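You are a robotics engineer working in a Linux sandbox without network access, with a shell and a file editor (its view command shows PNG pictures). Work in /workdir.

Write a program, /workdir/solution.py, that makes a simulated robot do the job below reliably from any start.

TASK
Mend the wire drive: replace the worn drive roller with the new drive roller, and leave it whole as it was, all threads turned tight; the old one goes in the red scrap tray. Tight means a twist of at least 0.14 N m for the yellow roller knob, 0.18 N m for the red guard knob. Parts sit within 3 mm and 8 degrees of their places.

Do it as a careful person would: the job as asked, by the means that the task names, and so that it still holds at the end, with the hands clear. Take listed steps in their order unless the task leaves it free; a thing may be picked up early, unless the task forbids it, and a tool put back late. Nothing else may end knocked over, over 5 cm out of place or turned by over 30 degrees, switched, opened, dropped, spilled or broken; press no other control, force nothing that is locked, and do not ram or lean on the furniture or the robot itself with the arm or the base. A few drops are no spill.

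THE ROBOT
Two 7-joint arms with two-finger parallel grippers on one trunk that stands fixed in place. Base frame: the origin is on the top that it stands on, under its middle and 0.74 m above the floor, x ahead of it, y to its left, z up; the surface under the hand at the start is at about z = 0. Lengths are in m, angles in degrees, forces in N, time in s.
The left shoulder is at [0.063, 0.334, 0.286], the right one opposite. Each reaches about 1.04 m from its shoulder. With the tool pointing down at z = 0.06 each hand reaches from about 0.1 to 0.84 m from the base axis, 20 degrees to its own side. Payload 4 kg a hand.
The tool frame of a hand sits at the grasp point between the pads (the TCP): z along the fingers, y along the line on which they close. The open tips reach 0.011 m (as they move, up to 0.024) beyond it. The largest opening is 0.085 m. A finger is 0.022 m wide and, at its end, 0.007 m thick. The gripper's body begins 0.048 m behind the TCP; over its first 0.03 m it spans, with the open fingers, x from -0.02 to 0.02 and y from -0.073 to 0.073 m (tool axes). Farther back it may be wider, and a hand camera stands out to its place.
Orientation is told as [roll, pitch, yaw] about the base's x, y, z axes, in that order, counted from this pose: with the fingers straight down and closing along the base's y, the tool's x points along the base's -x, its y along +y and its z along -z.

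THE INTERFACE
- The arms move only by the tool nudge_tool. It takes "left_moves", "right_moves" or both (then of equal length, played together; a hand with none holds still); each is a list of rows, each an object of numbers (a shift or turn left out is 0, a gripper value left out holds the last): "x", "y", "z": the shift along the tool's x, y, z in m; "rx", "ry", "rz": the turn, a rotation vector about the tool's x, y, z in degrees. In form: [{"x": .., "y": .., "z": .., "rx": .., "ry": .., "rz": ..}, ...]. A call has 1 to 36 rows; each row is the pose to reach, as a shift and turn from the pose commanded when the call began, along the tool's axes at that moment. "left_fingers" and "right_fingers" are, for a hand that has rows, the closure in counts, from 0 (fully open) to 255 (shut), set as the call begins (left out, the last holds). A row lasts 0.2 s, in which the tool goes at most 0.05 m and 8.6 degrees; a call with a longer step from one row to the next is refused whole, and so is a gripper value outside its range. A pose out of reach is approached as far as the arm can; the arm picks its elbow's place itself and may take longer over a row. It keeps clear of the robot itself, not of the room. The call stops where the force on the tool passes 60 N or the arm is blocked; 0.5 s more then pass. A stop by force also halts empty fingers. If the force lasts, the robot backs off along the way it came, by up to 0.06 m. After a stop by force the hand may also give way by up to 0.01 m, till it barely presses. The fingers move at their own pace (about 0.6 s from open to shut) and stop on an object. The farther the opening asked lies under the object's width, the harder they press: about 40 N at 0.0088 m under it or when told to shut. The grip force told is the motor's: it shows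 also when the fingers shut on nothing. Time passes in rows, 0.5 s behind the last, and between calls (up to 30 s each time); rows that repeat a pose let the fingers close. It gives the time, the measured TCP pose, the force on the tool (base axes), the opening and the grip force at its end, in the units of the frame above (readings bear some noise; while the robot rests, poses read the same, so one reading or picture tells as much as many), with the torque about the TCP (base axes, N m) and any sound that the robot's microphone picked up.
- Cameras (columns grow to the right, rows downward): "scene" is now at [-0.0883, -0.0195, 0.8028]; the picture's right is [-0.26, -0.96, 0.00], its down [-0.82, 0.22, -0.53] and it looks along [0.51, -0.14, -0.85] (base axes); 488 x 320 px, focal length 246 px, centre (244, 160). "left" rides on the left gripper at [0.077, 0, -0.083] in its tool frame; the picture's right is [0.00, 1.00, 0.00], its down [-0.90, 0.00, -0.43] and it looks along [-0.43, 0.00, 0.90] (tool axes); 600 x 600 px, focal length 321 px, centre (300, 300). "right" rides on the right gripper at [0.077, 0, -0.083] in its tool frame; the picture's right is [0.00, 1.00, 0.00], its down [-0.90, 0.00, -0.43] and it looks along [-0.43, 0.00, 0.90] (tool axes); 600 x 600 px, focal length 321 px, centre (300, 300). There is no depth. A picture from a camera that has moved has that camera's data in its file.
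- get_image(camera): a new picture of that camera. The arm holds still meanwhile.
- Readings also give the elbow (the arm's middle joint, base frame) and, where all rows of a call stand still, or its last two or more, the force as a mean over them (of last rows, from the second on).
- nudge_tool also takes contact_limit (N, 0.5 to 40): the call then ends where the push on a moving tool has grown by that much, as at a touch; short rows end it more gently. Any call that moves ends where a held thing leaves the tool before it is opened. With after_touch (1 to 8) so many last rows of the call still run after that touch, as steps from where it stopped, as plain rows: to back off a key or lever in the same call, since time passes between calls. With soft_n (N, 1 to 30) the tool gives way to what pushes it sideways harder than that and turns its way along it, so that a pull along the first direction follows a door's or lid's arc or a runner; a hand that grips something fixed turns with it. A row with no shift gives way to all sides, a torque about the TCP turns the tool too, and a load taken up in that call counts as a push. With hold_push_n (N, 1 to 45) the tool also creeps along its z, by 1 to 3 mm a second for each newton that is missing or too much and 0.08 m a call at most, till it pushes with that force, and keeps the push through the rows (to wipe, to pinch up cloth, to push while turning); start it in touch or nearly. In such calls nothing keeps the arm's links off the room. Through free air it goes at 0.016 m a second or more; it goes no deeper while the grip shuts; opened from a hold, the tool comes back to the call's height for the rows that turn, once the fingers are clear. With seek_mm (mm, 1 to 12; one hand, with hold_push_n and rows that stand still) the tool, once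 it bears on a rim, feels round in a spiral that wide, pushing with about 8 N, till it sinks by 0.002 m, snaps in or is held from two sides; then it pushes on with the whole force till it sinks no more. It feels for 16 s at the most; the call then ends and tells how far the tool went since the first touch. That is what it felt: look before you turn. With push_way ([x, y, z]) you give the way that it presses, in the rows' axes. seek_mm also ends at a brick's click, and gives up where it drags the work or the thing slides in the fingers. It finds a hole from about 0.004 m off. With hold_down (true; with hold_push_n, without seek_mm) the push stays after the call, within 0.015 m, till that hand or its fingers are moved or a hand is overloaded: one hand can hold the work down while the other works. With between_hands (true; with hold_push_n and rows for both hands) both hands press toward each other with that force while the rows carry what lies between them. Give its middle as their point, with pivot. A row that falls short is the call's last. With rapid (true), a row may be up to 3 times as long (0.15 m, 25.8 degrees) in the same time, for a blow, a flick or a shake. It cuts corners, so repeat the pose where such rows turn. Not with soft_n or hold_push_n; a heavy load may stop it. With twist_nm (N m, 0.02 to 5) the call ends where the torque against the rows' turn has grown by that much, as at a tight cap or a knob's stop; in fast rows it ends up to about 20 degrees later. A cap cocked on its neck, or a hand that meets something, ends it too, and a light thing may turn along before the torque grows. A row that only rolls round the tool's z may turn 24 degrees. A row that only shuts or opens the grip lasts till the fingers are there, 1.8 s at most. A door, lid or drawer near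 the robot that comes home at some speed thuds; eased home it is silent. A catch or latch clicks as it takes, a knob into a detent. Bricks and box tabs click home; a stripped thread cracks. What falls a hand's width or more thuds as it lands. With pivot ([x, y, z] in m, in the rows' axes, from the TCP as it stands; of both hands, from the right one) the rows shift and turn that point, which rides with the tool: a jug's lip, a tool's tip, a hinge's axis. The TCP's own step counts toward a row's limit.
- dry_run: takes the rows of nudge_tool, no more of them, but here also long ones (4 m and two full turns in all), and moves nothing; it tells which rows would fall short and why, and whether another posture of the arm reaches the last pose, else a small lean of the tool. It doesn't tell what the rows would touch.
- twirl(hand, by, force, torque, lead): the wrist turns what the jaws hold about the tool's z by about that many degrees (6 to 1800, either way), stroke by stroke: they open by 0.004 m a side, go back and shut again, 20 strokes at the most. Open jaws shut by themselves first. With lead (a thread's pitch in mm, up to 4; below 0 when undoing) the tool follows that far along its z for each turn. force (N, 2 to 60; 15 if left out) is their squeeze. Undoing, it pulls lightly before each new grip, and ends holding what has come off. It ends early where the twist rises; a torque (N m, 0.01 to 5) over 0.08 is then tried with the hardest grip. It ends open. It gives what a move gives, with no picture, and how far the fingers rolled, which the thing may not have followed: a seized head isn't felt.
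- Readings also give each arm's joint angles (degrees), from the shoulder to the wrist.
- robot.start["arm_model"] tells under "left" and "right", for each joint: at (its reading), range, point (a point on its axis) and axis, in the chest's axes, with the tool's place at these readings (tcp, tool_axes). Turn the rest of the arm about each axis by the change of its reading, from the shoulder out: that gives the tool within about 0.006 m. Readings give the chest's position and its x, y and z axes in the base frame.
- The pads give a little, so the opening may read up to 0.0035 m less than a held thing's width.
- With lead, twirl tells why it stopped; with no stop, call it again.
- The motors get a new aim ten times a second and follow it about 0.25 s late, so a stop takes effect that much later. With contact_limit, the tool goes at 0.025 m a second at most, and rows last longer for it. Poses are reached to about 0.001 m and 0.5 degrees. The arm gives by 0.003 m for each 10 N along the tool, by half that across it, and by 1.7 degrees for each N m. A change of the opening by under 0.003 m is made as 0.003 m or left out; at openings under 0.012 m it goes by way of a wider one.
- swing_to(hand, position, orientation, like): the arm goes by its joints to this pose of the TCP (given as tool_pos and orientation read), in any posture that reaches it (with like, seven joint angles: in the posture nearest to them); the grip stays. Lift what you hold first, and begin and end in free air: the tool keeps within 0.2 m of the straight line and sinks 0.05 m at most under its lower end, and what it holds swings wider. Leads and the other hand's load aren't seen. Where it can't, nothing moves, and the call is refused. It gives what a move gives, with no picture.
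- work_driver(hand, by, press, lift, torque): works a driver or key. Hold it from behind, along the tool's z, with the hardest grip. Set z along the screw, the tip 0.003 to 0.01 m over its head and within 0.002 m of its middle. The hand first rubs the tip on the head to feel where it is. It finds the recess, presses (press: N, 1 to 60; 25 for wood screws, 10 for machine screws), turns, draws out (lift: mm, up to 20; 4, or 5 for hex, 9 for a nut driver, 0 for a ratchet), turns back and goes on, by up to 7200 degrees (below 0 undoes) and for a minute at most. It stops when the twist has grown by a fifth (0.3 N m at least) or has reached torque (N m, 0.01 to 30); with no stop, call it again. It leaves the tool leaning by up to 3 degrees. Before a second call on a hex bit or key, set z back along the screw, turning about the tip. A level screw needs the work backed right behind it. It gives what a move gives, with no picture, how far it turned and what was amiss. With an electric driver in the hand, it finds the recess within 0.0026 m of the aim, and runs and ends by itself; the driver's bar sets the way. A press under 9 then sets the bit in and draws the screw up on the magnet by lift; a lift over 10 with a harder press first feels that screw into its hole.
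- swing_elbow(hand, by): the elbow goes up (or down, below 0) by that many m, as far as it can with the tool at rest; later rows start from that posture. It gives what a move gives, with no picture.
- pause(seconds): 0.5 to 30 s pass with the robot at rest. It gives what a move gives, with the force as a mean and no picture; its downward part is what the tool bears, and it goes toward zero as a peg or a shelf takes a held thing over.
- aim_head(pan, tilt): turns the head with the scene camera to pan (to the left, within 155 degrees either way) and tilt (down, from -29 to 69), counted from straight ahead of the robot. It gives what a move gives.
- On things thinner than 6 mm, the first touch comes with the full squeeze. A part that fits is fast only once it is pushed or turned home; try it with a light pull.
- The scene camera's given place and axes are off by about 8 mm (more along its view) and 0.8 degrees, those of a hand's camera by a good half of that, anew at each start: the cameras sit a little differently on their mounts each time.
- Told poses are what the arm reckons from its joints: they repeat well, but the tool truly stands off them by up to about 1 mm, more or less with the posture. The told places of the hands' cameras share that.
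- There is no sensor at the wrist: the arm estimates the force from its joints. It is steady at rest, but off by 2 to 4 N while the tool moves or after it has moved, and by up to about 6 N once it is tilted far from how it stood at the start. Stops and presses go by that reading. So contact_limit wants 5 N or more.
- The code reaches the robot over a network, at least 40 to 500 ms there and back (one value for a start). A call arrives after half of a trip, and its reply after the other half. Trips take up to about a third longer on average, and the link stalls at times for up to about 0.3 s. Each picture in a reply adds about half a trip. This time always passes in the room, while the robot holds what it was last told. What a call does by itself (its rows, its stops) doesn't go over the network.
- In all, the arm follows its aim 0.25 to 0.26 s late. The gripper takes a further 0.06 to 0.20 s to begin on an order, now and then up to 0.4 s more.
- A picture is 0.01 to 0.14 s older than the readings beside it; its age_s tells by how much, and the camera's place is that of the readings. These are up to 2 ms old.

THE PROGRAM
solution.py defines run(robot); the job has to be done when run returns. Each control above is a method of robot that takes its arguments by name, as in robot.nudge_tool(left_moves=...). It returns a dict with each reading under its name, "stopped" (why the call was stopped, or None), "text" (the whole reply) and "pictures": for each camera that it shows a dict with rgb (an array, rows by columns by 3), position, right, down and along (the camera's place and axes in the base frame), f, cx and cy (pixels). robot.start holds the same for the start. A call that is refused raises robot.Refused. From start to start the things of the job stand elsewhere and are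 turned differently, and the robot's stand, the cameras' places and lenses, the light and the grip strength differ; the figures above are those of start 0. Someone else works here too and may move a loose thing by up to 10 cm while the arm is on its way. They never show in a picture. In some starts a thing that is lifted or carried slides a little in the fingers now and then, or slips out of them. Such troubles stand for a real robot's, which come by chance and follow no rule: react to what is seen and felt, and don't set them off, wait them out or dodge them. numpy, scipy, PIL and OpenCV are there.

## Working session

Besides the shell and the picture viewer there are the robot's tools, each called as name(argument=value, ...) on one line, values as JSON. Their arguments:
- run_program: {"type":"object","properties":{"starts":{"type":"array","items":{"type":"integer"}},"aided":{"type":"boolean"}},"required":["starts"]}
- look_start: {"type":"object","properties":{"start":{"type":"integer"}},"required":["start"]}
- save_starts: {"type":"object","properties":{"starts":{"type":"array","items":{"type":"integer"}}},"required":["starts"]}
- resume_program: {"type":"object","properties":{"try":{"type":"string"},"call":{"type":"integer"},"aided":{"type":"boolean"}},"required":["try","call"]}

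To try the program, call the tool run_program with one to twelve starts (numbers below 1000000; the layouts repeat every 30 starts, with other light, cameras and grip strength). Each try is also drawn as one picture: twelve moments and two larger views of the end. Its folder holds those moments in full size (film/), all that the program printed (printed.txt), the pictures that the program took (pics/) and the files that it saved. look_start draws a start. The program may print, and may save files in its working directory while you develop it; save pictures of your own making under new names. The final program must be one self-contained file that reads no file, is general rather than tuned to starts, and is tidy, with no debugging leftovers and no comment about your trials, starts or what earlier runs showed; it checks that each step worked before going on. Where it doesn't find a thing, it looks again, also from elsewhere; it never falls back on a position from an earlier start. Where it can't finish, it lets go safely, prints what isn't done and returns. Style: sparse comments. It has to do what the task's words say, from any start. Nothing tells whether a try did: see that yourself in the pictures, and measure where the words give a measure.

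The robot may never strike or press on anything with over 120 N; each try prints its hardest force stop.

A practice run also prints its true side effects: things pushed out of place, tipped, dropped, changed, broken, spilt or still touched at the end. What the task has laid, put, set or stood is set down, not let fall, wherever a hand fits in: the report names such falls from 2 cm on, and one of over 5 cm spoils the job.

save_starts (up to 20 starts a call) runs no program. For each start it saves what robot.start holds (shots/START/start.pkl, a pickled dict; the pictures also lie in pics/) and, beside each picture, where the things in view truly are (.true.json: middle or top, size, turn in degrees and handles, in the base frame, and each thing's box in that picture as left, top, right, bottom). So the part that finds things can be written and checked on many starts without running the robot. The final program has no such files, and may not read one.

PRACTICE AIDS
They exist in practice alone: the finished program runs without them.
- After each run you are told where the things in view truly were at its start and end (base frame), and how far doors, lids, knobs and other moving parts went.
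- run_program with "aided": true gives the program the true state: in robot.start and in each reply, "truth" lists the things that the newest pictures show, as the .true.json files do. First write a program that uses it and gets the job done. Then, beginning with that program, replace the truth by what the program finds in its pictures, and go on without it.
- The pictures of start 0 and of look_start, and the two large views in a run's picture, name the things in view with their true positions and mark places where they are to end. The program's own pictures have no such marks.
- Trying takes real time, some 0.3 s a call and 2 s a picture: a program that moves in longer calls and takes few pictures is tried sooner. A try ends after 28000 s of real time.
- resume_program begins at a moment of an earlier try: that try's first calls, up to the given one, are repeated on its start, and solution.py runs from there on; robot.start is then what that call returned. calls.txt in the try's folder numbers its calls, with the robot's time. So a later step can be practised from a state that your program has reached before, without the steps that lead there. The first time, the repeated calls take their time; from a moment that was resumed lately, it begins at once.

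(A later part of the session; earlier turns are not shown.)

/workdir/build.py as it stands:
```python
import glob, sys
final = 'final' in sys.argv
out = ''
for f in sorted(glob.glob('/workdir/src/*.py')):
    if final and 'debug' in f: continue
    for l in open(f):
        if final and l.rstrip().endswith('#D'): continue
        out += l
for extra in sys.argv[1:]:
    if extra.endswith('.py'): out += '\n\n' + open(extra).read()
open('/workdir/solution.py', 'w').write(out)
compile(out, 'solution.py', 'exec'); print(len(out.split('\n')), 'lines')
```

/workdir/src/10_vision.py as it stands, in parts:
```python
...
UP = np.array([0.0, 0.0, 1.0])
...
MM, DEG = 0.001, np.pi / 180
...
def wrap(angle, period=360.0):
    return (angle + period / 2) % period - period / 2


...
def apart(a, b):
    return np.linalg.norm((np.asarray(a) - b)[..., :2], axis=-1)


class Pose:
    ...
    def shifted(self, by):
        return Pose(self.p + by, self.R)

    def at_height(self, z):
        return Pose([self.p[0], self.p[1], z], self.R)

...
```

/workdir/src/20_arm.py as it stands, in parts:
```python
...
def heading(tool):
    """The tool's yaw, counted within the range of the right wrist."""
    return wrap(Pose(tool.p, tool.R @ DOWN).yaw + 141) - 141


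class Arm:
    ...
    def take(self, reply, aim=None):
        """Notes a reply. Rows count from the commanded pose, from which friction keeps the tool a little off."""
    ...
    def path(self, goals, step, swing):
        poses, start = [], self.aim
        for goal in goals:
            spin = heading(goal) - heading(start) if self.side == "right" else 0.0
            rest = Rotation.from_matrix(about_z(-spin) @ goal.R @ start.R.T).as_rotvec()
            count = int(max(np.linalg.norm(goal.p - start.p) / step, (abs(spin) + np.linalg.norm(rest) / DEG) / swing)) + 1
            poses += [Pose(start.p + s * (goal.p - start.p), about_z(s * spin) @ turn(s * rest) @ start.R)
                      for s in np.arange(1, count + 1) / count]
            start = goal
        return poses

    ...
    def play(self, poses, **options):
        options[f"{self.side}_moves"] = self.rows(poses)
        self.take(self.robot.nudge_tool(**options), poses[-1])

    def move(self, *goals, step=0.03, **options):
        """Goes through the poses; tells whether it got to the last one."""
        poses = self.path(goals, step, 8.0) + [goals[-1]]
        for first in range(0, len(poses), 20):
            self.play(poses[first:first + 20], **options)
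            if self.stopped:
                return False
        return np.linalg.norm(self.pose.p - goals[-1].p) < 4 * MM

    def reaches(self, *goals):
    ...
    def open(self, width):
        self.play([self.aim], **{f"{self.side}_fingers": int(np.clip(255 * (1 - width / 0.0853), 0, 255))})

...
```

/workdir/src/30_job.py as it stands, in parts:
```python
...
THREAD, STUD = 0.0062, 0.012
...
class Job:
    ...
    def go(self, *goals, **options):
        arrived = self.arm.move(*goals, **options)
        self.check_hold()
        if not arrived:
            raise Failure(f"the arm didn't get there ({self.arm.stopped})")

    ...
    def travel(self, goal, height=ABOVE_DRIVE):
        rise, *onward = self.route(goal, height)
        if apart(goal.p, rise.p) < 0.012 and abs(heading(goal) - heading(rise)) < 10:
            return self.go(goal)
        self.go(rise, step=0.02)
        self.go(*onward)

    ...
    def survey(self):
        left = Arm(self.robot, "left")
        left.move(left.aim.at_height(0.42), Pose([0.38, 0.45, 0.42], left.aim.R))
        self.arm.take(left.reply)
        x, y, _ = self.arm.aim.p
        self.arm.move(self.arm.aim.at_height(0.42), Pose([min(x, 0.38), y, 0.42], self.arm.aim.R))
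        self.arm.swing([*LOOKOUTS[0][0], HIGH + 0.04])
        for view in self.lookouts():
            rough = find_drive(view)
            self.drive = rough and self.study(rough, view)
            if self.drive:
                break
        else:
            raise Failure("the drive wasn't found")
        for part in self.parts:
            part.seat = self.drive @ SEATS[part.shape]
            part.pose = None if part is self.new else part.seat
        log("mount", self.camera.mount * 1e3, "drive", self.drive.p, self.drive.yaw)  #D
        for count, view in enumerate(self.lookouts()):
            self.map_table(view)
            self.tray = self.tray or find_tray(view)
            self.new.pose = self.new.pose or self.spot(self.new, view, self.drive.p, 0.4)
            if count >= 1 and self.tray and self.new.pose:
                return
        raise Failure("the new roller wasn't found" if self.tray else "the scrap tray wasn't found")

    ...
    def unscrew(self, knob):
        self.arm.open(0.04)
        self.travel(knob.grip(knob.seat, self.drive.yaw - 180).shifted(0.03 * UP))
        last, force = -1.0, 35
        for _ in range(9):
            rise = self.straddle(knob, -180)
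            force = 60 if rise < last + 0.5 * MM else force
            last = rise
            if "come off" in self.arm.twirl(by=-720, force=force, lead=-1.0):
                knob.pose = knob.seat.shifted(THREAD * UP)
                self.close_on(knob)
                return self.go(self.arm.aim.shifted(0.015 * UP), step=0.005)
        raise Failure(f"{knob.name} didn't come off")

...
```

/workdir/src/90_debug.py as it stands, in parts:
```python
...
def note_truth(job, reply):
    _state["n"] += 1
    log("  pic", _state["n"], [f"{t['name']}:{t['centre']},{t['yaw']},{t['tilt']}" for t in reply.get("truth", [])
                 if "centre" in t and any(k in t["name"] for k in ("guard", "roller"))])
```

run_program(starts=[0,5], aided=true)

```text
start 0: the program ran to its end; ended at 2 s after 3 calls; force stops 0; side effects: none; picture: runs/012_start0/film.png
truly, at the start (base frame, m): new drive roller middle [0.244, -0.007, 0.006], turned 36.0 degrees; clear roller guard middle [0.325, -0.115, 0.108], turned -90.0 degrees; yellow roller knob middle [0.325, -0.115, 0.097], turned -90.0 degrees; red guard knob middle [0.325, -0.06, 0.122], turned -90.0 degrees; worn drive roller middle [0.325, -0.115, 0.082], turned -90.0 degrees; red scrap tray top [0.3, -0.34, 0.004], turned -90.0 degrees; drive leaflet middle [0.517, -0.076, 0.133], turned -96.0 degrees; red scrap tray middle [0.3, -0.34, 0.015], turned -90.0 degrees; mains rocker middle [0.395, 0.205, 0.017], turned -110.0 degrees
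truly, at the end (base frame, m): new drive roller middle [0.244, -0.007, 0.006], turned 36.0 degrees; clear roller guard middle [0.325, -0.115, 0.108], turned -90.0 degrees; yellow roller knob middle [0.325, -0.115, 0.097], turned -90.0 degrees; red guard knob middle [0.325, -0.06, 0.122], turned -90.0 degrees; worn drive roller middle [0.325, -0.115, 0.082], turned -90.0 degrees; red scrap tray top [0.3, -0.34, 0.004], turned -90.0 degrees; drive leaflet middle [0.517, -0.076, 0.133], turned -96.0 degrees; red scrap tray middle [0.3, -0.34, 0.015], turned -90.0 degrees
Stopped: row 1 steps farther than a row can; nothing moved. Not done: take off the red knob; take off the guard; take off the yellow knob; scrap the worn roller; fit the new roller; screw on the yellow knob; fit the guard; screw on the red knob.

start 5: the program ran to its end; ended at 2 s after 3 calls; force stops 0; side effects: none; picture: runs/012_start5/film.png
truly, at the start (base frame, m): new drive roller middle [0.198, -0.027, 0.006], turned 173.0 degrees; clear roller guard middle [0.275, -0.115, 0.108], turned -90.0 degrees; yellow roller knob middle [0.275, -0.115, 0.097], turned -90.0 degrees; red guard knob middle [0.275, -0.06, 0.122], turned -90.0 degrees; worn drive roller middle [0.275, -0.115, 0.082], turned -90.0 degrees; red scrap tray top [0.25, -0.34, 0.004], turned -90.0 degrees; drive leaflet middle [0.478, -0.216, 0.133], turned -89.0 degrees; red scrap tray middle [0.25, -0.34, 0.015], turned -90.0 degrees; mains rocker middle [0.345, 0.205, 0.017], turned -110.0 degrees
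truly, at the end (base frame, m): new drive roller middle [0.198, -0.027, 0.006], turned 173.0 degrees; clear roller guard middle [0.275, -0.115, 0.108], turned -90.0 degrees; yellow roller knob middle [0.275, -0.115, 0.097], turned -90.0 degrees; red guard knob middle [0.275, -0.06, 0.122], turned -90.0 degrees; worn drive roller middle [0.275, -0.115, 0.082], turned -90.0 degrees; red scrap tray top [0.25, -0.34, 0.004], turned -90.0 degrees; drive leaflet middle [0.478, -0.216, 0.133], turned -89.0 degrees; red scrap tray middle [0.25, -0.34, 0.015], turned -90.0 degrees
Stopped: row 1 steps farther than a row can; nothing moved. Not done: take off the red knob; take off the guard; take off the yellow knob; scrap the worn roller; fit the new roller; screw on the yellow knob; fit the guard; screw on the red knob.
```

```bash
cd /workdir && cat runs/012_start0/log.txt runs/012_start0/calls.txt runs/012_start5/log.txt
```

```text
    0.0     r [0.342, -0.3068, 0.3772] [0.0, -0.1, 0.0] F [0.0, 0.0, 0.0] Tz -0.01 w 0.0853 J (94 -22 63 99 20 91 147) 
    0.0     l [0.5419, -0.0403, 0.3278] [0.0, 0.0, -0.1] F [0.5, 0.3, 0.2] Tz -0.02 w 0.0853 J (38 45 4 35 -2 100 144) 
    1.2     l [0.5411, -0.0389, 0.3878] [-0.2, -0.2, -0.1] F [-0.3, 1.5, 1.1] Tz -0.05 w 0.0853 J (38 51 3 12 -3 117 143) left hand out of reach, approached as far as the arm can: row 3 (row 3: joint 6 at its end (1 is at the shoulder); short by 0.009 m and 0.0 degrees)
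    2.3     r [0.342, -0.3068, 0.3771] [0.0, -0.1, 0.0] F [0.0, 0.0, 0.0] Tz 0.0 w 0.0853 J (94 -22 63 99 20 91 147) 
1 1.2 s nudge_tool
2 2.3 s nudge_tool
    0.0     r [0.4583, -0.4804, 0.3237] [0.0, -0.1, 0.2] F [0.2, -0.2, 0.3] Tz 0.0 w 0.0851 J (15 20 51 86 -15 82 -143) 
    0.0     l [0.5368, -0.084, 0.2866] [0.0, 0.0, 0.0] F [0.1, 0.0, 0.0] Tz 0.0 w 0.0851 J (38 50 -11 34 9 97 136) 
    1.3     l [0.5367, -0.0834, 0.3529] [-0.1, 0.0, 0.0] F [0.9, -1.9, -0.1] Tz -0.04 w 0.0851 J (40 57 -10 4 10 118 139) left hand out of reach, approached as far as the arm can: row 3 (row 3: joint 6 at its end (1 is at the shoulder); short by 0.014 m and 0.0 degrees)
    2.3     r [0.4583, -0.4805, 0.3236] [0.0, -0.1, 0.2] F [0.2, -0.3, 0.0] Tz 0.0 w 0.0851 J (15 20 51 86 -15 82 -143) 
```

```bash
cd /workdir && python - <<'EOF'
import re
s=open('src/20_arm.py').read()
s=s.replace('''            self.play(poses[first:first + 20], **options)
            if self.stopped:
                return False
        return np.linalg.norm(self.pose.p - goals[-1].p) < 4 * MM
''','''            stretch = poses[first:first + 20]
            self.play(stretch, **options)
            if self.stopped or np.linalg.norm(self.pose.p - stretch[-1].p) > 4 * MM:
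                return False
        return True

    def retire(self):
        """Draws the hand up and back toward the trunk."""
        x, y, _ = self.aim.p
        self.move(Pose([min(x, 0.38), y, 0.4], self.aim.R))
''')
open('src/20_arm.py','w').write(s)
s=open('src/30_job.py').read()
s=s.replace('''        left.move(left.aim.at_height(0.42), Pose([0.38, 0.45, 0.42], left.aim.R))
        self.arm.take(left.reply)
        x, y, _ = self.arm.aim.p
        self.arm.move(self.arm.aim.at_height(0.42), Pose([min(x, 0.38), y, 0.42], self.arm.aim.R))
''','''        left.retire()
        left.move(Pose([0.38, 0.45, 0.4], left.aim.R))
        self.arm.retire()
''')
open('src/30_job.py','w').write(s)
EOF
python build.py
```

```text
976 lines
```

run_program(starts=[0,5], aided=true)

```text
start 0: the program ran to its end; ended at 276 s after 88 calls; force stops 0; side effects: wd guard knob is still touched; picture: runs/013_start0/film.png
truly, at the start (base frame, m): new drive roller middle [0.244, -0.007, 0.006], turned 36.0 degrees; clear roller guard middle [0.325, -0.115, 0.108], turned -90.0 degrees; yellow roller knob middle [0.325, -0.115, 0.097], turned -90.0 degrees; red guard knob middle [0.325, -0.06, 0.122], turned -90.0 degrees; worn drive roller middle [0.325, -0.115, 0.082], turned -90.0 degrees; red scrap tray top [0.3, -0.34, 0.004], turned -90.0 degrees; drive leaflet middle [0.517, -0.076, 0.133], turned -96.0 degrees; red scrap tray middle [0.3, -0.34, 0.015], turned -90.0 degrees; mains rocker middle [0.395, 0.205, 0.017], turned -110.0 degrees
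truly, at the end (base frame, m): new drive roller middle [0.244, -0.007, 0.006], turned 36.0 degrees; clear roller guard middle [0.325, -0.115, 0.108], turned -90.0 degrees; yellow roller knob middle [0.325, -0.115, 0.097], turned -90.0 degrees; red guard knob middle [0.326, -0.061, 0.262], turned 165.0 degrees; worn drive roller middle [0.325, -0.115, 0.082], turned -90.0 degrees; red scrap tray top [0.3, -0.34, 0.004], turned -90.0 degrees; drive leaflet middle [0.517, -0.076, 0.133], turned -96.0 degrees; panel leaflet middle [0.579, 0.465, 0.133], turned -90.0 degrees; blue pointer knob middle [0.317, 0.205, 0.011], turned -130.0 degrees; mains rocker middle [0.395, 0.205, 0.017], turned -110.0 degrees; red cable socket middle [0.24, 0.205, 0.017], turned -90.0 degrees; red scrap tray middle [0.3, -0.34, 0.015], turned -90.0 degrees; yellow lamp lens middle [0.37, 0.28, 0.019], turned -90.0 degrees; green lamp lens middle [0.325, 0.28, 0.019], turned -90.0 degrees; panel fuse middle [0.28, 0.28, 0.023], turned 180.0 degrees
  268.2 slid the red knob [-0.15  1.14 29.22] 270.012 2.866 0.911
  270.0 FAILURE there is no place for the red knob
  270.0 FAILURE there is no place for the red knob
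  270.0 FAILURE there is no place for the red knob
  270.0 FAILURE there is no place for the red knob
Stopped: there is no place for the red knob. Not done: take off the red knob; take off the guard; take off the yellow knob; scrap the worn roller; fit the new roller; screw on the yellow knob; fit the guard; screw on the red knob.

start 5: the program ran to its end; ended at 284 s after 76 calls; force stops 0; side effects: wd guard knob is still touched; picture: runs/013_start5/film.png
truly, at the start (base frame, m): new drive roller middle [0.198, -0.027, 0.006], turned 173.0 degrees; clear roller guard middle [0.275, -0.115, 0.108], turned -90.0 degrees; yellow roller knob middle [0.275, -0.115, 0.097], turned -90.0 degrees; red guard knob middle [0.275, -0.06, 0.122], turned -90.0 degrees; worn drive roller middle [0.275, -0.115, 0.082], turned -90.0 degrees; red scrap tray top [0.25, -0.34, 0.004], turned -90.0 degrees; drive leaflet middle [0.478, -0.216, 0.133], turned -89.0 degrees; red scrap tray middle [0.25, -0.34, 0.015], turned -90.0 degrees; mains rocker middle [0.345, 0.205, 0.017], turned -110.0 degrees
truly, at the end (base frame, m): new drive roller middle [0.198, -0.027, 0.006], turned 173.0 degrees; clear roller guard middle [0.275, -0.115, 0.108], turned -90.0 degrees; yellow roller knob middle [0.275, -0.115, 0.097], turned -90.0 degrees; red guard knob middle [0.275, -0.06, 0.261], turned -161.0 degrees; worn drive roller middle [0.275, -0.115, 0.082], turned -90.0 degrees; red scrap tray top [0.25, -0.34, 0.004], turned -90.0 degrees; drive leaflet middle [0.478, -0.216, 0.133], turned -89.0 degrees; panel leaflet middle [0.529, 0.465, 0.133], turned -90.0 degrees; blue pointer knob middle [0.267, 0.205, 0.011], turned -130.0 degrees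; mains rocker middle [0.345, 0.205, 0.017], turned -110.0 degrees; red cable socket middle [0.19, 0.205, 0.017], turned -90.0 degrees; red scrap tray middle [0.25, -0.34, 0.015], turned -90.0 degrees; yellow lamp lens middle [0.32, 0.28, 0.019], turned -90.0 degrees
  279.1 slid the red knob [-1.39 -0.4  29.68] 249.955 3.234 0.885
  280.6 FAILURE there is no place for the red knob
  280.6 FAILURE there is no place for the red knob
  280.6 FAILURE there is no place for the red knob
  280.6 FAILURE there is no place for the red knob
Stopped: there is no place for the red knob. Not done: take off the red knob; take off the guard; take off the yellow knob; scrap the worn roller; fit the new roller; screw on the yellow knob; fit the guard; screw on the red knob.
```

```bash
cd /workdir && cut -c1-250 runs/013_start0/log.txt | head -120; tail -22 runs/013_start5/log.txt | cut -c1-330
```

```text
    0.0     r [0.342, -0.3068, 0.3772] [0.0, -0.1, 0.0] F [0.0, 0.0, 0.0] Tz -0.01 w 0.0853 J (94 -22 63 99 20 91 147) 
    0.0     l [0.5419, -0.0403, 0.3278] [0.0, 0.0, -0.1] F [0.5, 0.3, 0.2] Tz -0.02 w 0.0853 J (38 45 4 35 -2 100 144) 
    2.0     l [0.3792, -0.04, 0.3998] [0.0, -0.1, -0.1] F [-0.4, -0.2, -0.6] Tz -0.03 w 0.0853 J (49 25 0 58 0 98 131) 
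    8.7     l [0.3799, 0.4506, 0.3995] [0.0, 0.0, 0.0] F [-1.2, -0.5, 0.3] Tz -0.07 w 0.0853 J (-74 41 -111 84 40 108 152) 
    9.7     r [0.342, -0.3071, 0.3995] [0.0, -0.1, 0.0] F [0.1, -1.8, 0.1] Tz -0.18 w 0.0853 J (94 -22 62 95 19 95 148) 
   13.5     r [0.3102, -0.1302, 0.36] [-0.1, 0.0, 0.1] F [-0.6, -1.8, -0.1] Tz -0.09 w 0.0853 J (44 1 5 96 0 83 142) 
   15.1     r [0.3097, -0.1301, 0.3204] [-0.1, 0.0, 0.1] F [-0.8, 0.9, 1.5] Tz -0.02 w 0.0853 J (43 2 5 102 0 76 142) 
   15.1   pic 1 (new drive roller:[0.244, -0.007, 0.006],36.0,0 clear roller guard:[0.325, -0.115, 0.108],-90.0,0 yellow roller knob:[0.325, -0.115, 0.097],-90.0,0 red guard knob:[0.325, -0.06, 0.122],-90.0,0 worn drive roller:[0.325, -0.115, 0.082],
   17.2     r [0.3278, -0.0579, 0.2199] [0.2, 0.0, 0.6] F [0.9, -1.4, 1.6] Tz -0.11 w 0.0853 J (46 15 1 106 0 59 136) 
   17.2   pic 2 (new drive roller:[0.244, -0.007, 0.006],36.0,0 clear roller guard:[0.325, -0.115, 0.108],-90.0,0 yellow roller knob:[0.325, -0.115, 0.097],-90.0,0 red guard knob:[0.325, -0.06, 0.122],-90.0,0 worn drive roller:[0.325, -0.115, 0.082],
   18.6     r [0.3283, -0.058, 0.1602] [0.0, 0.1, 1.1] F [-1.5, -1.3, 0.2] Tz -0.01 w 0.0853 J (47 21 3 111 -1 48 137) 
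   18.6   pic 3 (new drive roller:[0.244, -0.007, 0.006],36.0,0 clear roller guard:[0.325, -0.115, 0.108],-90.0,0 yellow roller knob:[0.325, -0.115, 0.097],-90.0,0 red guard knob:[0.325, -0.06, 0.122],-90.0,0 worn drive roller:[0.325, -0.115, 0.082],
   20.0     r [0.3484, -0.1134, 0.1698] [0.1, 0.1, 1.0] F [-0.6, -0.4, 0.8] Tz -0.03 w 0.0853 J (39 17 3 114 -1 49 146) 
   20.0   pic 4 (new drive roller:[0.244, -0.007, 0.006],36.0,0 clear roller guard:[0.325, -0.115, 0.108],-90.0,0 yellow roller knob:[0.325, -0.115, 0.097],-90.0,0 red guard knob:[0.325, -0.06, 0.122],-90.0,0 worn drive roller:[0.325, -0.115, 0.082],
   23.3     r [0.329, -0.1132, 0.1594] [0.0, -0.1, -89.3] F [-0.5, -2.5, 1.7] Tz -0.08 w 0.0853 J (56 17 21 118 -8 46 61) 
   23.3   pic 5 (new drive roller:[0.244, -0.007, 0.006],36.0,0 clear roller guard:[0.325, -0.115, 0.108],-90.0,0 yellow roller knob:[0.325, -0.115, 0.097],-90.0,0 red guard knob:[0.325, -0.06, 0.122],-90.0,0 worn drive roller:[0.325, -0.115, 0.082],
   24.6     r [0.328, -0.0581, 0.1603] [0.0, -0.2, -89.2] F [-0.4, -1.4, -0.2] Tz -0.12 w 0.0853 J (62 21 21 112 -10 49 56) 
   24.6   pic 6 (new drive roller:[0.244, -0.007, 0.006],36.0,0 clear roller guard:[0.325, -0.115, 0.108],-90.0,0 yellow roller knob:[0.325, -0.115, 0.097],-90.0,0 red guard knob:[0.325, -0.06, 0.122],-90.0,0 worn drive roller:[0.325, -0.115, 0.082],
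   26.7     r [0.329, -0.1138, 0.2007] [-0.1, 0.2, -134.0] F [-0.9, -0.7, 0.5] Tz -0.12 w 0.0853 J (67 14 34 115 -10 54 18) 
   26.7   pic 7 (new drive roller:[0.244, -0.007, 0.006],36.0,0 clear roller guard:[0.325, -0.115, 0.108],-90.0,0 yellow roller knob:[0.325, -0.115, 0.097],-90.0,0 red guard knob:[0.325, -0.06, 0.122],-90.0,0 worn drive roller:[0.325, -0.115, 0.082],
   28.9     r [0.3279, -0.0581, 0.1701] [-0.2, 0.0, -179.2] F [1.5, -2.6, 0.5] Tz -0.14 w 0.0853 J (76 23 42 112 -19 52 -24) 
   28.9   pic 8 (new drive roller:[0.244, -0.007, 0.006],36.0,0 clear roller guard:[0.325, -0.115, 0.108],-90.0,0 yellow roller knob:[0.325, -0.115, 0.097],-90.0,0 red guard knob:[0.325, -0.06, 0.122],-90.0,0 worn drive roller:[0.325, -0.115, 0.082],
   28.9 mount [-3.18 -2.87  3.41  2.55  4.29 -2.77] drive [ 0.3247 -0.116   0.    ] 0.102
   34.0     r [0.3163, -0.1047, 0.3193] [0.2, 0.0, -62.2] F [-0.9, -2.7, 1.1] Tz 0.0 w 0.0853 J (68 4 29 100 -2 76 80) 
   36.6     r [0.3104, -0.13, 0.32] [0.0, 0.0, -0.1] F [0.2, -2.4, 1.1] Tz -0.11 w 0.0853 J (62 2 25 103 -1 76 143) 
   36.6   pic 9 (new drive roller:[0.244, -0.007, 0.006],36.0,0 clear roller guard:[0.325, -0.115, 0.108],-90.0,0 yellow roller knob:[0.325, -0.115, 0.097],-90.0,0 red guard knob:[0.325, -0.06, 0.122],-90.0,0 worn drive roller:[0.325, -0.115, 0.082],
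   36.6 spot the new roller ((0.890 [ 0.2432 -0.0079 -0.    ] 34.974) (0.540 [ 0.7288 -0.3343  0.    ] -12.385) (0.520 [ 0.6156  0.2212 -0.    ] 33.438) (0.430 [ 0.5823  0.2013 -0.    ] 29.699))
   39.5     r [0.2598, 0.0299, 0.3197] [0.0, 0.0, -0.1] F [0.3, 0.0, 1.9] Tz -0.13 w 0.0853 J (77 14 22 88 -5 78 125) 
   39.5   pic 10 (new drive roller:[0.244, -0.007, 0.006],36.0,0 clear roller guard:[0.325, -0.115, 0.108],-90.0,0 yellow roller knob:[0.325, -0.115, 0.097],-90.0,0 red guard knob:[0.325, -0.06, 0.122],-90.0,0 worn drive roller:[0.325, -0.115, 0.082]
   39.5 ===== take off the red knob
   40.8     r [0.2598, 0.0297, 0.3197] [0.1, 0.0, -0.1] F [0.3, 0.0, 2.0] Tz -0.14 w 0.0397 J (77 14 22 88 -5 78 125) 
   41.8     r [0.2598, 0.0297, 0.3197] [0.0, 0.0, -0.1] F [0.4, 0.0, 2.0] Tz -0.12 w 0.0397 J (77 14 22 88 -5 78 125) 
   46.4     r [0.3164, -0.0498, 0.2026] [0.0, -0.2, -156.6] F [1.1, 0.1, 1.8] Tz -0.01 w 0.0397 J (88 22 56 109 -22 60 0) 
   48.0     r [0.3243, -0.0608, 0.1709] [0.1, 0.0, -179.8] F [-1.4, -0.3, 1.8] Tz -0.06 w 0.0397 J (88 28 60 112 -28 56 -14) 
   48.0   pic 11 (new drive roller:[0.244, -0.007, 0.006],36.0,0 clear roller guard:[0.325, -0.115, 0.108],-90.0,0 yellow roller knob:[0.325, -0.115, 0.097],-90.0,0 red guard knob:[0.325, -0.06, 0.122],-90.0,0 worn drive roller:[0.325, -0.115, 0.082]
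   48.0 rise the red knob [ 0.1311 -0.1433 -0.0246] -0.000 0.965
   49.9     r [0.3249, -0.0606, 0.1413] [0.1, 0.0, -179.8] F [0.1, -1.4, -0.6] Tz -0.07 w 0.0397 J (86 30 57 115 -32 52 -11) 
  118.1     r [0.3249, -0.0599, 0.1435] [-0.2, -0.3, -0.8] F [-1.0, -1.1, 1.1] Tz -0.18 w 0.0407 J (8 33 -54 112 34 52 100) fingers rolled: -720.0 | strokes: 6
  118.1   pic 12 (new drive roller:[0.244, -0.007, 0.006],36.0,0 clear roller guard:[0.325, -0.115, 0.108],-90.0,0 yellow roller knob:[0.325, -0.115, 0.097],-90.0,0 red guard knob:[0.325, -0.06, 0.124],-90.0,0 worn drive roller:[0.325, -0.115, 0.082]
  118.1 rise the red knob [-0.04  0.04  1.88] 0.000 0.934
  122.8     r [0.3247, -0.0603, 0.1432] [-0.1, 0.1, -156.4] F [2.5, -1.3, 0.5] Tz -0.04 w 0.0407 J (36 23 -12 113 7 45 -29) 
  124.2     r [0.3246, -0.0605, 0.1436] [-0.2, 0.0, -179.8] F [-0.4, -0.5, 0.8] Tz -0.02 w 0.0407 J (40 22 -6 113 3 44 -48) 
  184.1     r [0.3254, -0.0595, 0.1457] [-0.7, -0.1, -0.2] F [1.1, -1.0, 0.1] Tz -0.09 w 0.0407 J (8 33 -55 111 34 54 100) fingers rolled: -720.0 | strokes: 5
  184.1   pic 13 (new drive roller:[0.244, -0.007, 0.006],36.0,0 clear roller guard:[0.325, -0.115, 0.108],-90.0,0 yellow roller knob:[0.325, -0.115, 0.097],-90.0,0 red guard knob:[0.325, -0.06, 0.126],-92.0,0 worn drive roller:[0.325, -0.115, 0.082]
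  184.1 rise the red knob [-0.06  0.13  3.24] 0.000 0.910
  188.8     r [0.3253, -0.0607, 0.1451] [-0.4, 0.1, -156.5] F [-1.9, 0.1, 2.5] Tz 0.0 w 0.0407 J (35 22 -13 113 6 45 -28) 
  190.2     r [0.3247, -0.0609, 0.1445] [0.0, 0.0, -179.9] F [-1.4, 0.7, -0.8] Tz -0.03 w 0.0407 J (40 22 -7 113 4 45 -49) 
  249.7     r [0.3246, -0.0595, 0.1474] [-0.6, -0.5, -0.1] F [-0.2, -2.6, 3.0] Tz -0.08 w 0.0407 J (8 33 -55 112 34 54 100) fingers rolled: -720.0 | strokes: 5
  249.7   pic 14 (new drive roller:[0.244, -0.007, 0.006],36.0,0 clear roller guard:[0.325, -0.115, 0.108],-90.0,0 yellow roller knob:[0.325, -0.115, 0.097],-90.0,0 red guard knob:[0.325, -0.06, 0.128],-92.0,0 worn drive roller:[0.325, -0.115, 0.082]
  249.7 rise the red knob [-0.01  0.16  5.61] -0.000 0.928
  254.4     r [0.3245, -0.0611, 0.1475] [0.0, 0.0, -156.5] F [-1.3, -0.9, 1.3] Tz -0.12 w 0.0407 J (35 22 -14 113 7 46 -29) 
  255.8     r [0.3249, -0.0611, 0.1471] [0.0, -0.1, -179.8] F [0.4, -1.3, 0.3] Tz 0.0 w 0.0407 J (39 22 -8 113 4 46 -49) 
  267.4     r [0.3253, -0.0601, 0.1526] [-0.2, -0.1, 90.1] F [1.1, 0.0, 0.0] Tz -0.04 w 0.0269 J (-3 51 -84 111 55 72 169) fingers rolled: -270.0 | strokes: 2 | stopped: it has come off its thread and is still held
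  268.2     r [0.3252, -0.0601, 0.1527] [-0.2, -0.1, 90.1] F [1.2, 0.0, 0.0] Tz -0.05 w 0.0269 J (-3 51 -84 111 55 72 169) 
  268.2   pic 15 (new drive roller:[0.244, -0.007, 0.006],36.0,0 clear roller guard:[0.325, -0.115, 0.108],-90.0,0 yellow roller knob:[0.325, -0.115, 0.097],-90.0,0 red guard knob:[0.325, -0.061, 0.134],177.0,0 worn drive roller:[0.325, -0.115, 0.082
  268.2 hold the red knob [-1.44  1.15 32.5 ] 270.002 0.625
  268.2 slid the red knob [-0.15  1.14 29.22] 270.012 2.866 0.911
  270.0     r [0.3252, -0.0597, 0.1678] [-0.2, -0.1, 90.1] F [0.3, 0.1, -0.7] Tz -0.06 w 0.026 J (-3 51 -86 110 54 75 170) 
  270.0 dry [0.318 0.038 0.027] -89.898 right hand would fall short: row 3, 4, 5, 6, 7, 8, 9 (row 3: joint 6, 7 at its end (1 is at the shoulder); short by 0.009 m and 17.0 degrees; another posture of the arm reaches the last pose)
  270.0 dry [ 0.226 -0.082  0.027] 0.102 right hand would fall short: row 3, 4, 5, 6, 7, 8, 9 (row 3: joint 6, 7 at its end (1 is at the shoulder); short by 0.004 m and 18.0 degrees; another posture of the arm reaches the last pose)
  270.0 dry [ 0.158 -0.018  0.027] -89.898 right hand would fall short: row 3, 4, 5, 6, 7, 8, 9 (row 3: joint 6, 7 at its end (1 is at the shoulder); short by 0.006 m and 9.0 degrees; another posture of the arm reaches the last pose)
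  270.0 dry [ 0.158 -0.018  0.027] 0.102 right hand would fall short: row 3, 4, 5, 6, 7, 8, 9 (row 3: joint 6, 7 at its end (1 is at the shoulder); short by 0.009 m and 16.0 degrees; another posture of the arm reaches the last pose)
  270.0 dry [ 0.158 -0.018  0.027] -44.898 right hand would fall short: row 3, 4, 5, 6, 7, 8, 9 (row 3: joint 6, 7 at its end (1 is at the shoulder); short by 0.008 m and 12.0 degrees; another posture of the arm reaches the last pose)
  270.0 dry [ 0.158 -0.018  0.027] -179.898 right hand would fall short: row 4, 5, 6, 7 (row 4: joint 6, 7 at its end (1 is at the shoulder); short by 0.035 m and 19.0 degrees; another posture of the arm reaches the last pose)
  270.0 dry [ 0.186 -0.366  0.027] -89.898 right hand would fall short: row 3, 4, 5, 6, 7, 8, 9, 10, 11 (row 3: joint 6, 7 at its end (1 is at the shoulder); short by 0.017 m and 10.0 degrees; no clear posture reaches the last pose from here; 
  270.0 dry [ 0.186 -0.366  0.027] 0.102 right hand would fall short: row 3, 4, 5, 6, 7, 8, 9, 11, 12, 13, 14 (row 3: joint 6, 7 at its end (1 is at the shoulder); short by 0.02 m and 16.0 degrees; no clear posture reaches the last pose from
  270.0 dry [ 0.186 -0.366  0.027] -44.898 right hand would fall short: row 3, 4, 5, 6, 7, 8, 9, 11, 12, 13 (row 3: joint 6, 7 at its end (1 is at the shoulder); short by 0.016 m and 12.0 degrees; no clear posture reaches the last pose from he
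  270.0 dry [ 0.186 -0.366  0.027] -179.898 right hand would fall short: row 4, 5, 6, 7 (row 4: joint 6, 7 at its end (1 is at the shoulder); short by 0.072 m and 19.0 degrees; no clear posture reaches the last pose from here; it does with the 
  270.0 FAILURE there is no place for the red knob
  270.0 dry [0.318 0.038 0.027] -89.898 right hand would fall short: row 3, 4, 5, 6, 7, 8, 9 (row 3: joint 6, 7 at its end (1 is at the shoulder); short by 0.009 m and 17.0 degrees; another posture of the arm reaches the last pose)
  270.0 dry [ 0.226 -0.082  0.027] 0.102 right hand would fall short: row 3, 4, 5, 6, 7, 8, 9 (row 3: joint 6, 7 at its end (1 is at the shoulder); short by 0.004 m and 18.0 degrees; another posture of the arm reaches the last pose)
  270.0 dry [ 0.158 -0.018  0.027] -89.898 right hand would fall short: row 3, 4, 5, 6, 7, 8, 9 (row 3: joint 6, 7 at its end (1 is at the shoulder); short by 0.006 m and 9.0 degrees; another posture of the arm reaches the last pose)
  270.0 dry [ 0.158 -0.018  0.027] 0.102 right hand would fall short: row 3, 4, 5, 6, 7, 8, 9 (row 3: joint 6, 7 at its end (1 is at the shoulder); short by 0.009 m and 16.0 degrees; another posture of the arm reaches the last pose)
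  270.0 dry [ 0.158 -0.018  0.027] -44.898 right hand would fall short: row 3, 4, 5, 6, 7, 8, 9 (row 3: joint 6, 7 at its end (1 is at the shoulder); short by 0.008 m and 12.0 degrees; another posture of the arm reaches the last pose)
  270.0 dry [ 0.158 -0.018  0.027] -179.898 right hand would fall short: row 4, 5, 6, 7 (row 4: joint 6, 7 at its end (1 is at the shoulder); short by 0.035 m and 19.0 degrees; another posture of the arm reaches the last pose)
  270.0 dry [ 0.186 -0.366  0.027] -89.898 right hand would fall short: row 3, 4, 5, 6, 7, 8, 9, 10, 11 (row 3: joint 6, 7 at its end (1 is at the shoulder); short by 0.017 m and 10.0 degrees; no clear posture reaches the last pose from here; 
  270.0 dry [ 0.186 -0.366  0.027] 0.102 right hand would fall short: row 3, 4, 5, 6, 7, 8, 9, 11, 12, 13, 14 (row 3: joint 6, 7 at its end (1 is at the shoulder); short by 0.02 m and 16.0 degrees; no clear posture reaches the last pose from
  270.0 dry [ 0.186 -0.366  0.027] -44.898 right hand would fall short: row 3, 4, 5, 6, 7, 8, 9, 11, 12, 13 (row 3: joint 6, 7 at its end (1 is at the shoulder); short by 0.016 m and 12.0 degrees; no clear posture reaches the last pose from he
  270.0 dry [ 0.186 -0.366  0.027] -179.898 right hand would fall short: row 4, 5, 6, 7 (row 4: joint 6, 7 at its end (1 is at the shoulder); short by 0.072 m and 19.0 degrees; no clear posture reaches the last pose from here; it does with the 
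  270.0 FAILURE there is no place for the red knob
  270.0 dry [0.318 0.038 0.027] -89.898 right hand would fall short: row 3, 4, 5, 6, 7, 8, 9 (row 3: joint 6, 7 at its end (1 is at the shoulder); short by 0.009 m and 17.0 degrees; another posture of the arm reaches the last pose)
  270.0 dry [ 0.226 -0.082  0.027] 0.102 right hand would fall short: row 3, 4, 5, 6, 7, 8, 9 (row 3: joint 6, 7 at its end (1 is at the shoulder); short by 0.004 m and 18.0 degrees; another posture of the arm reaches the last pose)
  270.0 dry [ 0.158 -0.018  0.027] -89.898 right hand would fall short: row 3, 4, 5, 6, 7, 8, 9 (row 3: joint 6, 7 at its end (1 is at the shoulder); short by 0.006 m and 9.0 degrees; another posture of the arm reaches the last pose)
  270.0 dry [ 0.158 -0.018  0.027] 0.102 right hand would fall short: row 3, 4, 5, 6, 7, 8, 9 (row 3: joint 6, 7 at its end (1 is at the shoulder); short by 0.009 m and 16.0 degrees; another posture of the arm reaches the last pose)
  270.0 dry [ 0.158 -0.018  0.027] -44.898 right hand would fall short: row 3, 4, 5, 6, 7, 8, 9 (row 3: joint 6, 7 at its end (1 is at the shoulder); short by 0.008 m and 12.0 degrees; another posture of the arm reaches the last pose)
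  270.0 dry [ 0.158 -0.018  0.027] -179.898 right hand would fall short: row 4, 5, 6, 7 (row 4: joint 6, 7 at its end (1 is at the shoulder); short by 0.035 m and 19.0 degrees; another posture of the arm reaches the last pose)
  270.0 dry [ 0.186 -0.366  0.027] -89.898 right hand would fall short: row 3, 4, 5, 6, 7, 8, 9, 10, 11 (row 3: joint 6, 7 at its end (1 is at the shoulder); short by 0.017 m and 10.0 degrees; no clear posture reaches the last pose from here; 
  270.0 dry [ 0.186 -0.366  0.027] 0.102 right hand would fall short: row 3, 4, 5, 6, 7, 8, 9, 11, 12, 13, 14 (row 3: joint 6, 7 at its end (1 is at the shoulder); short by 0.02 m and 16.0 degrees; no clear posture reaches the last pose from
  270.0 dry [ 0.186 -0.366  0.027] -44.898 right hand would fall short: row 3, 4, 5, 6, 7, 8, 9, 11, 12, 13 (row 3: joint 6, 7 at its end (1 is at the shoulder); short by 0.016 m and 12.0 degrees; no clear posture reaches the last pose from he
  270.0 dry [ 0.186 -0.366  0.027] -179.898 right hand would fall short: row 4, 5, 6, 7 (row 4: joint 6, 7 at its end (1 is at the shoulder); short by 0.072 m and 19.0 degrees; no clear posture reaches the last pose from here; it does with the 
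  270.0 FAILURE there is no place for the red knob
  270.0 dry [0.318 0.038 0.027] -89.898 right hand would fall short: row 3, 4, 5, 6, 7, 8, 9 (row 3: joint 6, 7 at its end (1 is at the shoulder); short by 0.009 m and 17.0 degrees; another posture of the arm reaches the last pose)
  270.0 dry [ 0.226 -0.082  0.027] 0.102 right hand would fall short: row 3, 4, 5, 6, 7, 8, 9 (row 3: joint 6, 7 at its end (1 is at the shoulder); short by 0.004 m and 18.0 degrees; another posture of the arm reaches the last pose)
  270.0 dry [ 0.158 -0.018  0.027] -89.898 right hand would fall short: row 3, 4, 5, 6, 7, 8, 9 (row 3: joint 6, 7 at its end (1 is at the shoulder); short by 0.006 m and 9.0 degrees; another posture of the arm reaches the last pose)
  270.0 dry [ 0.158 -0.018  0.027] 0.102 right hand would fall short: row 3, 4, 5, 6, 7, 8, 9 (row 3: joint 6, 7 at its end (1 is at the shoulder); short by 0.009 m and 16.0 degrees; another posture of the arm reaches the last pose)
  270.0 dry [ 0.158 -0.018  0.027] -44.898 right hand would fall short: row 3, 4, 5, 6, 7, 8, 9 (row 3: joint 6, 7 at its end (1 is at the shoulder); short by 0.008 m and 12.0 degrees; another posture of the arm reaches the last pose)
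  270.0 dry [ 0.158 -0.018  0.027] -179.898 right hand would fall short: row 4, 5, 6, 7 (row 4: joint 6, 7 at its end (1 is at the shoulder); short by 0.035 m and 19.0 degrees; another posture of the arm reaches the last pose)
  270.0 dry [ 0.186 -0.366  0.027] -89.898 right hand would fall short: row 3, 4, 5, 6, 7, 8, 9, 10, 11 (row 3: joint 6, 7 at its end (1 is at the shoulder); short by 0.017 m and 10.0 degrees; no clear posture reaches the last pose from here; 
  270.0 dry [ 0.186 -0.366  0.027] 0.102 right hand would fall short: row 3, 4, 5, 6, 7, 8, 9, 11, 12, 13, 14 (row 3: joint 6, 7 at its end (1 is at the shoulder); short by 0.02 m and 16.0 degrees; no clear posture reaches the last pose from
  270.0 dry [ 0.186 -0.366  0.027] -44.898 right hand would fall short: row 3, 4, 5, 6, 7, 8, 9, 11, 12, 13 (row 3: joint 6, 7 at its end (1 is at the shoulder); short by 0.016 m and 12.0 degrees; no clear posture reaches the last pose from he
  270.0 dry [ 0.186 -0.366  0.027] -179.898 right hand would fall short: row 4, 5, 6, 7 (row 4: joint 6, 7 at its end (1 is at the shoulder); short by 0.072 m and 19.0 degrees; no clear posture reaches the last pose from here; it does with the 
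  270.0 FAILURE there is no place for the red knob
  275.6     r [0.3255, -0.0602, 0.2804] [-0.2, -0.1, 90.1] F [-0.1, -3.0, -0.1] Tz -0.13 w 0.026 J (-4 52 -104 97 50 96 170) 
  280.6 dry [0.114 0.186 0.027] 0.255 right hand would fall short: row 2, 3, 4, 5, 6, 7, 8, 9 (row 2: joint 6, 7 at its end (1 is at the shoulder); short by 0.003 m and 3.0 degrees; another posture of the arm reaches the last pose)
  280.6 dry [0.114 0.186 0.027] -44.745 right hand would fall short: row 3, 4, 5, 6, 7, 8, 9 (row 3: joint 6, 7 at its end (1 is at the shoulder); short by 0.032 m and 23.0 degrees; another posture of the arm reaches the last pose)
  280.6 dry [0.114 0.186 0.027] -179.745 right hand would fall short: row 3, 4, 5, 6 (row 3: joint 6, 7 at its end (1 is at the shoulder); short by 0.084 m and 21.0 degrees; another posture of the arm reaches the last pose)
  280.6 dry [ 0.19  -0.09   0.027] 0.255 right hand would fall short: row 2, 3, 4, 5, 6, 7, 8, 9 (row 2: joint 6, 7 at its end (1 is at the shoulder); short by 0.001 m and 3.0 degrees; another posture of the arm reaches the last pose)
  280.6 FAILURE there is no place for the red knob
  280.6 dry [0.262 0.038 0.027] -89.745 right hand would fall short: row 2, 3, 4, 5, 6, 7, 8, 9, 10 (row 2: joint 6, 7 at its end (1 is at the shoulder); short by 0.002 m and 3.0 degrees; another posture of the arm reaches the last pose)
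  280.6 dry [0.262 0.038 0.027] -44.745 right hand would fall short: row 2, 3, 4, 5, 6, 7, 8, 9 (row 2: joint 6, 7 at its end (1 is at the shoulder); short by 0.002 m and 3.0 degrees; another posture of the arm reaches the last pose)
  280.6 dry [0.114 0.186 0.027] -89.745 right hand would fall short: row 3, 4, 5, 6, 7, 8, 9, 10 (row 3: joint 6, 7 at its end (1 is at the shoulder); short by 0.041 m and 22.0 degrees; another posture of the arm reaches the last pose)
  280.6 dry [0.114 0.186 0.027] 0.255 right hand would fall short: row 2, 3, 4, 5, 6, 7, 8, 9 (row 2: joint 6, 7 at its end (1 is at the shoulder); short by 0.003 m and 3.0 degrees; another posture of the arm reaches the last pose)
  280.6 dry [0.114 0.186 0.027] -44.745 right hand would fall short: row 3, 4, 5, 6, 7, 8, 9 (row 3: joint 6, 7 at its end (1 is at the shoulder); short by 0.032 m and 23.0 degrees; another posture of the arm reaches the last pose)
  280.6 dry [0.114 0.186 0.027] -179.745 right hand would fall short: row 3, 4, 5, 6 (row 3: joint 6, 7 at its end (1 is at the shoulder); short by 0.084 m and 21.0 degrees; another posture of the arm reaches the last pose)
  280.6 dry [ 0.19  -0.09   0.027] 0.255 right hand would fall short: row 2, 3, 4, 5, 6, 7, 8, 9 (row 2: joint 6, 7 at its end (1 is at the shoulder); short by 0.001 m and 3.0 degrees; another posture of the arm reaches the last pose)
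  280.6 FAILURE there is no place for the red knob
  280.6 dry [0.262 0.038 0.027] -89.745 right hand would fall short: row 2, 3, 4, 5, 6, 7, 8, 9, 10 (row 2: joint 6, 7 at its end (1 is at the shoulder); short by 0.002 m and 3.0 degrees; another posture of the arm reaches the last pose)
  280.6 dry [0.262 0.038 0.027] -44.745 right hand would fall short: row 2, 3, 4, 5, 6, 7, 8, 9 (row 2: joint 6, 7 at its end (1 is at the shoulder); short by 0.002 m and 3.0 degrees; another posture of the arm reaches the last pose)
  280.6 dry [0.114 0.186 0.027] -89.745 right hand would fall short: row 3, 4, 5, 6, 7, 8, 9, 10 (row 3: joint 6, 7 at its end (1 is at the shoulder); short by 0.041 m and 22.0 degrees; another posture of the arm reaches the last pose)
  280.6 dry [0.114 0.186 0.027] 0.255 right hand would fall short: row 2, 3, 4, 5, 6, 7, 8, 9 (row 2: joint 6, 7 at its end (1 is at the shoulder); short by 0.003 m and 3.0 degrees; another posture of the arm reaches the last pose)
  280.6 dry [0.114 0.186 0.027] -44.745 right hand would fall short: row 3, 4, 5, 6, 7, 8, 9 (row 3: joint 6, 7 at its end (1 is at the shoulder); short by 0.032 m and 23.0 degrees; another posture of the arm reaches the last pose)
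  280.6 dry [0.114 0.186 0.027] -179.745 right hand would fall short: row 3, 4, 5, 6 (row 3: joint 6, 7 at its end (1 is at the shoulder); short by 0.084 m and 21.0 degrees; another posture of the arm reaches the last pose)
  280.6 dry [ 0.19  -0.09   0.027] 0.255 right hand would fall short: row 2, 3, 4, 5, 6, 7, 8, 9 (row 2: joint 6, 7 at its end (1 is at the shoulder); short by 0.001 m and 3.0 degrees; another posture of the arm reaches the last pose)
  280.6 FAILURE there is no place for the red knob
  284.2     r [0.2749, -0.0603, 0.2803] [0.0, 0.0, 110.3] F [-1.0, 2.2, -1.7] Tz 0.01 w 0.0268 J (1 57 -113 103 52 101 175) 
```

```bash
cd /workdir && python - <<'EOF'
s=open('src/20_arm.py').read()
s=s.replace('''        poses, start = [], self.aim
        for goal in goals:
            spin = heading(goal) - heading(start) if self.side == "right" else 0.0
''','''        poses, start = [], self.aim
        wound = self["joint angles"][6] - 135
        wound += wrap(heading(start) - wound)
        for goal in goals:
            spin = wrap(heading(goal) - wound)
            if abs(spin) > 15:
                spin = heading(goal) - wound
            wound += spin
''')
open('src/20_arm.py','w').write(s)
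s=open('src/30_job.py').read()
s=s.replace('''        if apart(goal.p, rise.p) < 0.012 and abs(heading(goal) - heading(rise)) < 10:''','''        if apart(goal.p, rise.p) < 0.012 and abs(wrap(heading(goal) - heading(rise))) < 10:''')
s=s.replace('''                knob.pose = knob.seat.shifted(THREAD * UP)
''','''                knob.pose = knob.seat.at_height(self.arm.pose.p[2] - knob.depth - knob.middle - 0.5 * MM)
''')
s=s.replace('''        self.go(rise, step=0.02)
''','''        if rise.p[2] > self.arm.aim.p[2] + MM:
            self.go(rise, step=0.02)
''')
open('src/30_job.py','w').write(s)
s=open('src/90_debug.py').read()
s=s.replace('''[f"{t['name']}:{t['centre']},{t['yaw']},{t['tilt']}" for t in reply.get("truth", [])
                 if "centre" in t and any(k in t["name"] for k in ("guard", "roller"))])''','''[f"{t['name'][:3]}:{[round(1e3*c) for c in t['centre']]},{t['yaw']:.0f},{t['tilt']}".replace(" ", "") for t in reply.get("truth", [])
                 if "centre" in t and any(k in t["name"] for k in ("guard", "roller"))])''')
open('src/90_debug.py','w').write(s)
EOF
python build.py
```

```text
982 lines
```

run_program(starts=[0,5], aided=true)

```text
start 0: the program ran to its end; ended at 298 s after 66 calls; force stops 0; side effects: none; picture: runs/014_start0/film.png
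truly, at the start (base frame, m): new drive roller middle [0.244, -0.007, 0.006], turned 36.0 degrees; clear roller guard middle [0.325, -0.115, 0.108], turned -90.0 degrees; yellow roller knob middle [0.325, -0.115, 0.097], turned -90.0 degrees; red guard knob middle [0.325, -0.06, 0.122], turned -90.0 degrees; worn drive roller middle [0.325, -0.115, 0.082], turned -90.0 degrees; red scrap tray top [0.3, -0.34, 0.004], turned -90.0 degrees; drive leaflet middle [0.517, -0.076, 0.133], turned -96.0 degrees; red scrap tray middle [0.3, -0.34, 0.015], turned -90.0 degrees; mains rocker middle [0.395, 0.205, 0.017], turned -110.0 degrees
truly, at the end (base frame, m): new drive roller middle [0.244, -0.007, 0.006], turned 36.0 degrees; clear roller guard middle [0.325, -0.115, 0.108], turned -90.0 degrees; yellow roller knob middle [0.325, -0.115, 0.097], turned -90.0 degrees; red guard knob middle [0.217, -0.085, 0.009], turned 87.0 degrees; worn drive roller middle [0.325, -0.115, 0.082], turned -90.0 degrees; red scrap tray top [0.3, -0.34, 0.004], turned -90.0 degrees; drive leaflet middle [0.517, -0.076, 0.133], turned -96.0 degrees; red scrap tray middle [0.3, -0.34, 0.015], turned -90.0 degrees; panel leaflet middle [0.579, 0.465, 0.133], turned -90.0 degrees; blue pointer knob middle [0.317, 0.205, 0.011], turned -130.0 degrees; mains rocker middle [0.395, 0.205, 0.017], turned -110.0 degrees; red cable socket middle [0.24, 0.205, 0.017], turned -90.0 degrees
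  296.0 FAILURE the guard slipped out of the fingers
  296.0 FAILURE the hand can't get at the guard
  296.0 FAILURE the hand can't get at the guard
  296.0 FAILURE the hand can't get at the guard
Stopped: the hand can't get at the guard. Not done: take off the guard; take off the yellow knob; scrap the worn roller; fit the new roller; screw on the yellow knob; fit the guard; screw on the red knob.

start 5: the program ran to its end; ended at 309 s after 70 calls; force stops 0; side effects: wd guard is still touched; picture: runs/014_start5/film.png
truly, at the start (base frame, m): new drive roller middle [0.198, -0.027, 0.006], turned 173.0 degrees; clear roller guard middle [0.275, -0.115, 0.108], turned -90.0 degrees; yellow roller knob middle [0.275, -0.115, 0.097], turned -90.0 degrees; red guard knob middle [0.275, -0.06, 0.122], turned -90.0 degrees; worn drive roller middle [0.275, -0.115, 0.082], turned -90.0 degrees; red scrap tray top [0.25, -0.34, 0.004], turned -90.0 degrees; drive leaflet middle [0.478, -0.216, 0.133], turned -89.0 degrees; red scrap tray middle [0.25, -0.34, 0.015], turned -90.0 degrees; mains rocker middle [0.345, 0.205, 0.017], turned -110.0 degrees
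truly, at the end (base frame, m): new drive roller middle [0.198, -0.027, 0.006], turned 173.0 degrees; clear roller guard middle [0.276, -0.115, 0.263], turned -90.0 degrees; yellow roller knob middle [0.275, -0.115, 0.097], turned -90.0 degrees; red guard knob middle [0.112, 0.185, 0.009], turned 91.0 degrees; worn drive roller middle [0.275, -0.115, 0.082], turned -90.0 degrees; red scrap tray top [0.25, -0.34, 0.004], turned -90.0 degrees; drive leaflet middle [0.478, -0.216, 0.133], turned -89.0 degrees; panel leaflet middle [0.529, 0.465, 0.133], turned -90.0 degrees; red scrap tray middle [0.25, -0.34, 0.015], turned -90.0 degrees; blue pointer knob middle [0.267, 0.205, 0.011], turned -130.0 degrees; mains rocker middle [0.345, 0.205, 0.017], turned -110.0 degrees; red cable socket middle [0.19, 0.205, 0.017], turned -90.0 degrees
  285.7 slid the red knob [-3.56 -0.59 29.5 ] -110.138 3.724 0.882
  306.4 FAILURE there is no place for the guard
  306.4 FAILURE there is no place for the guard
  306.4 FAILURE there is no place for the guard
  306.4 FAILURE there is no place for the guard
Stopped: there is no place for the guard. Not done: take off the guard; take off the yellow knob; scrap the worn roller; fit the new roller; screw on the yellow knob; fit the guard; screw on the red knob.
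```

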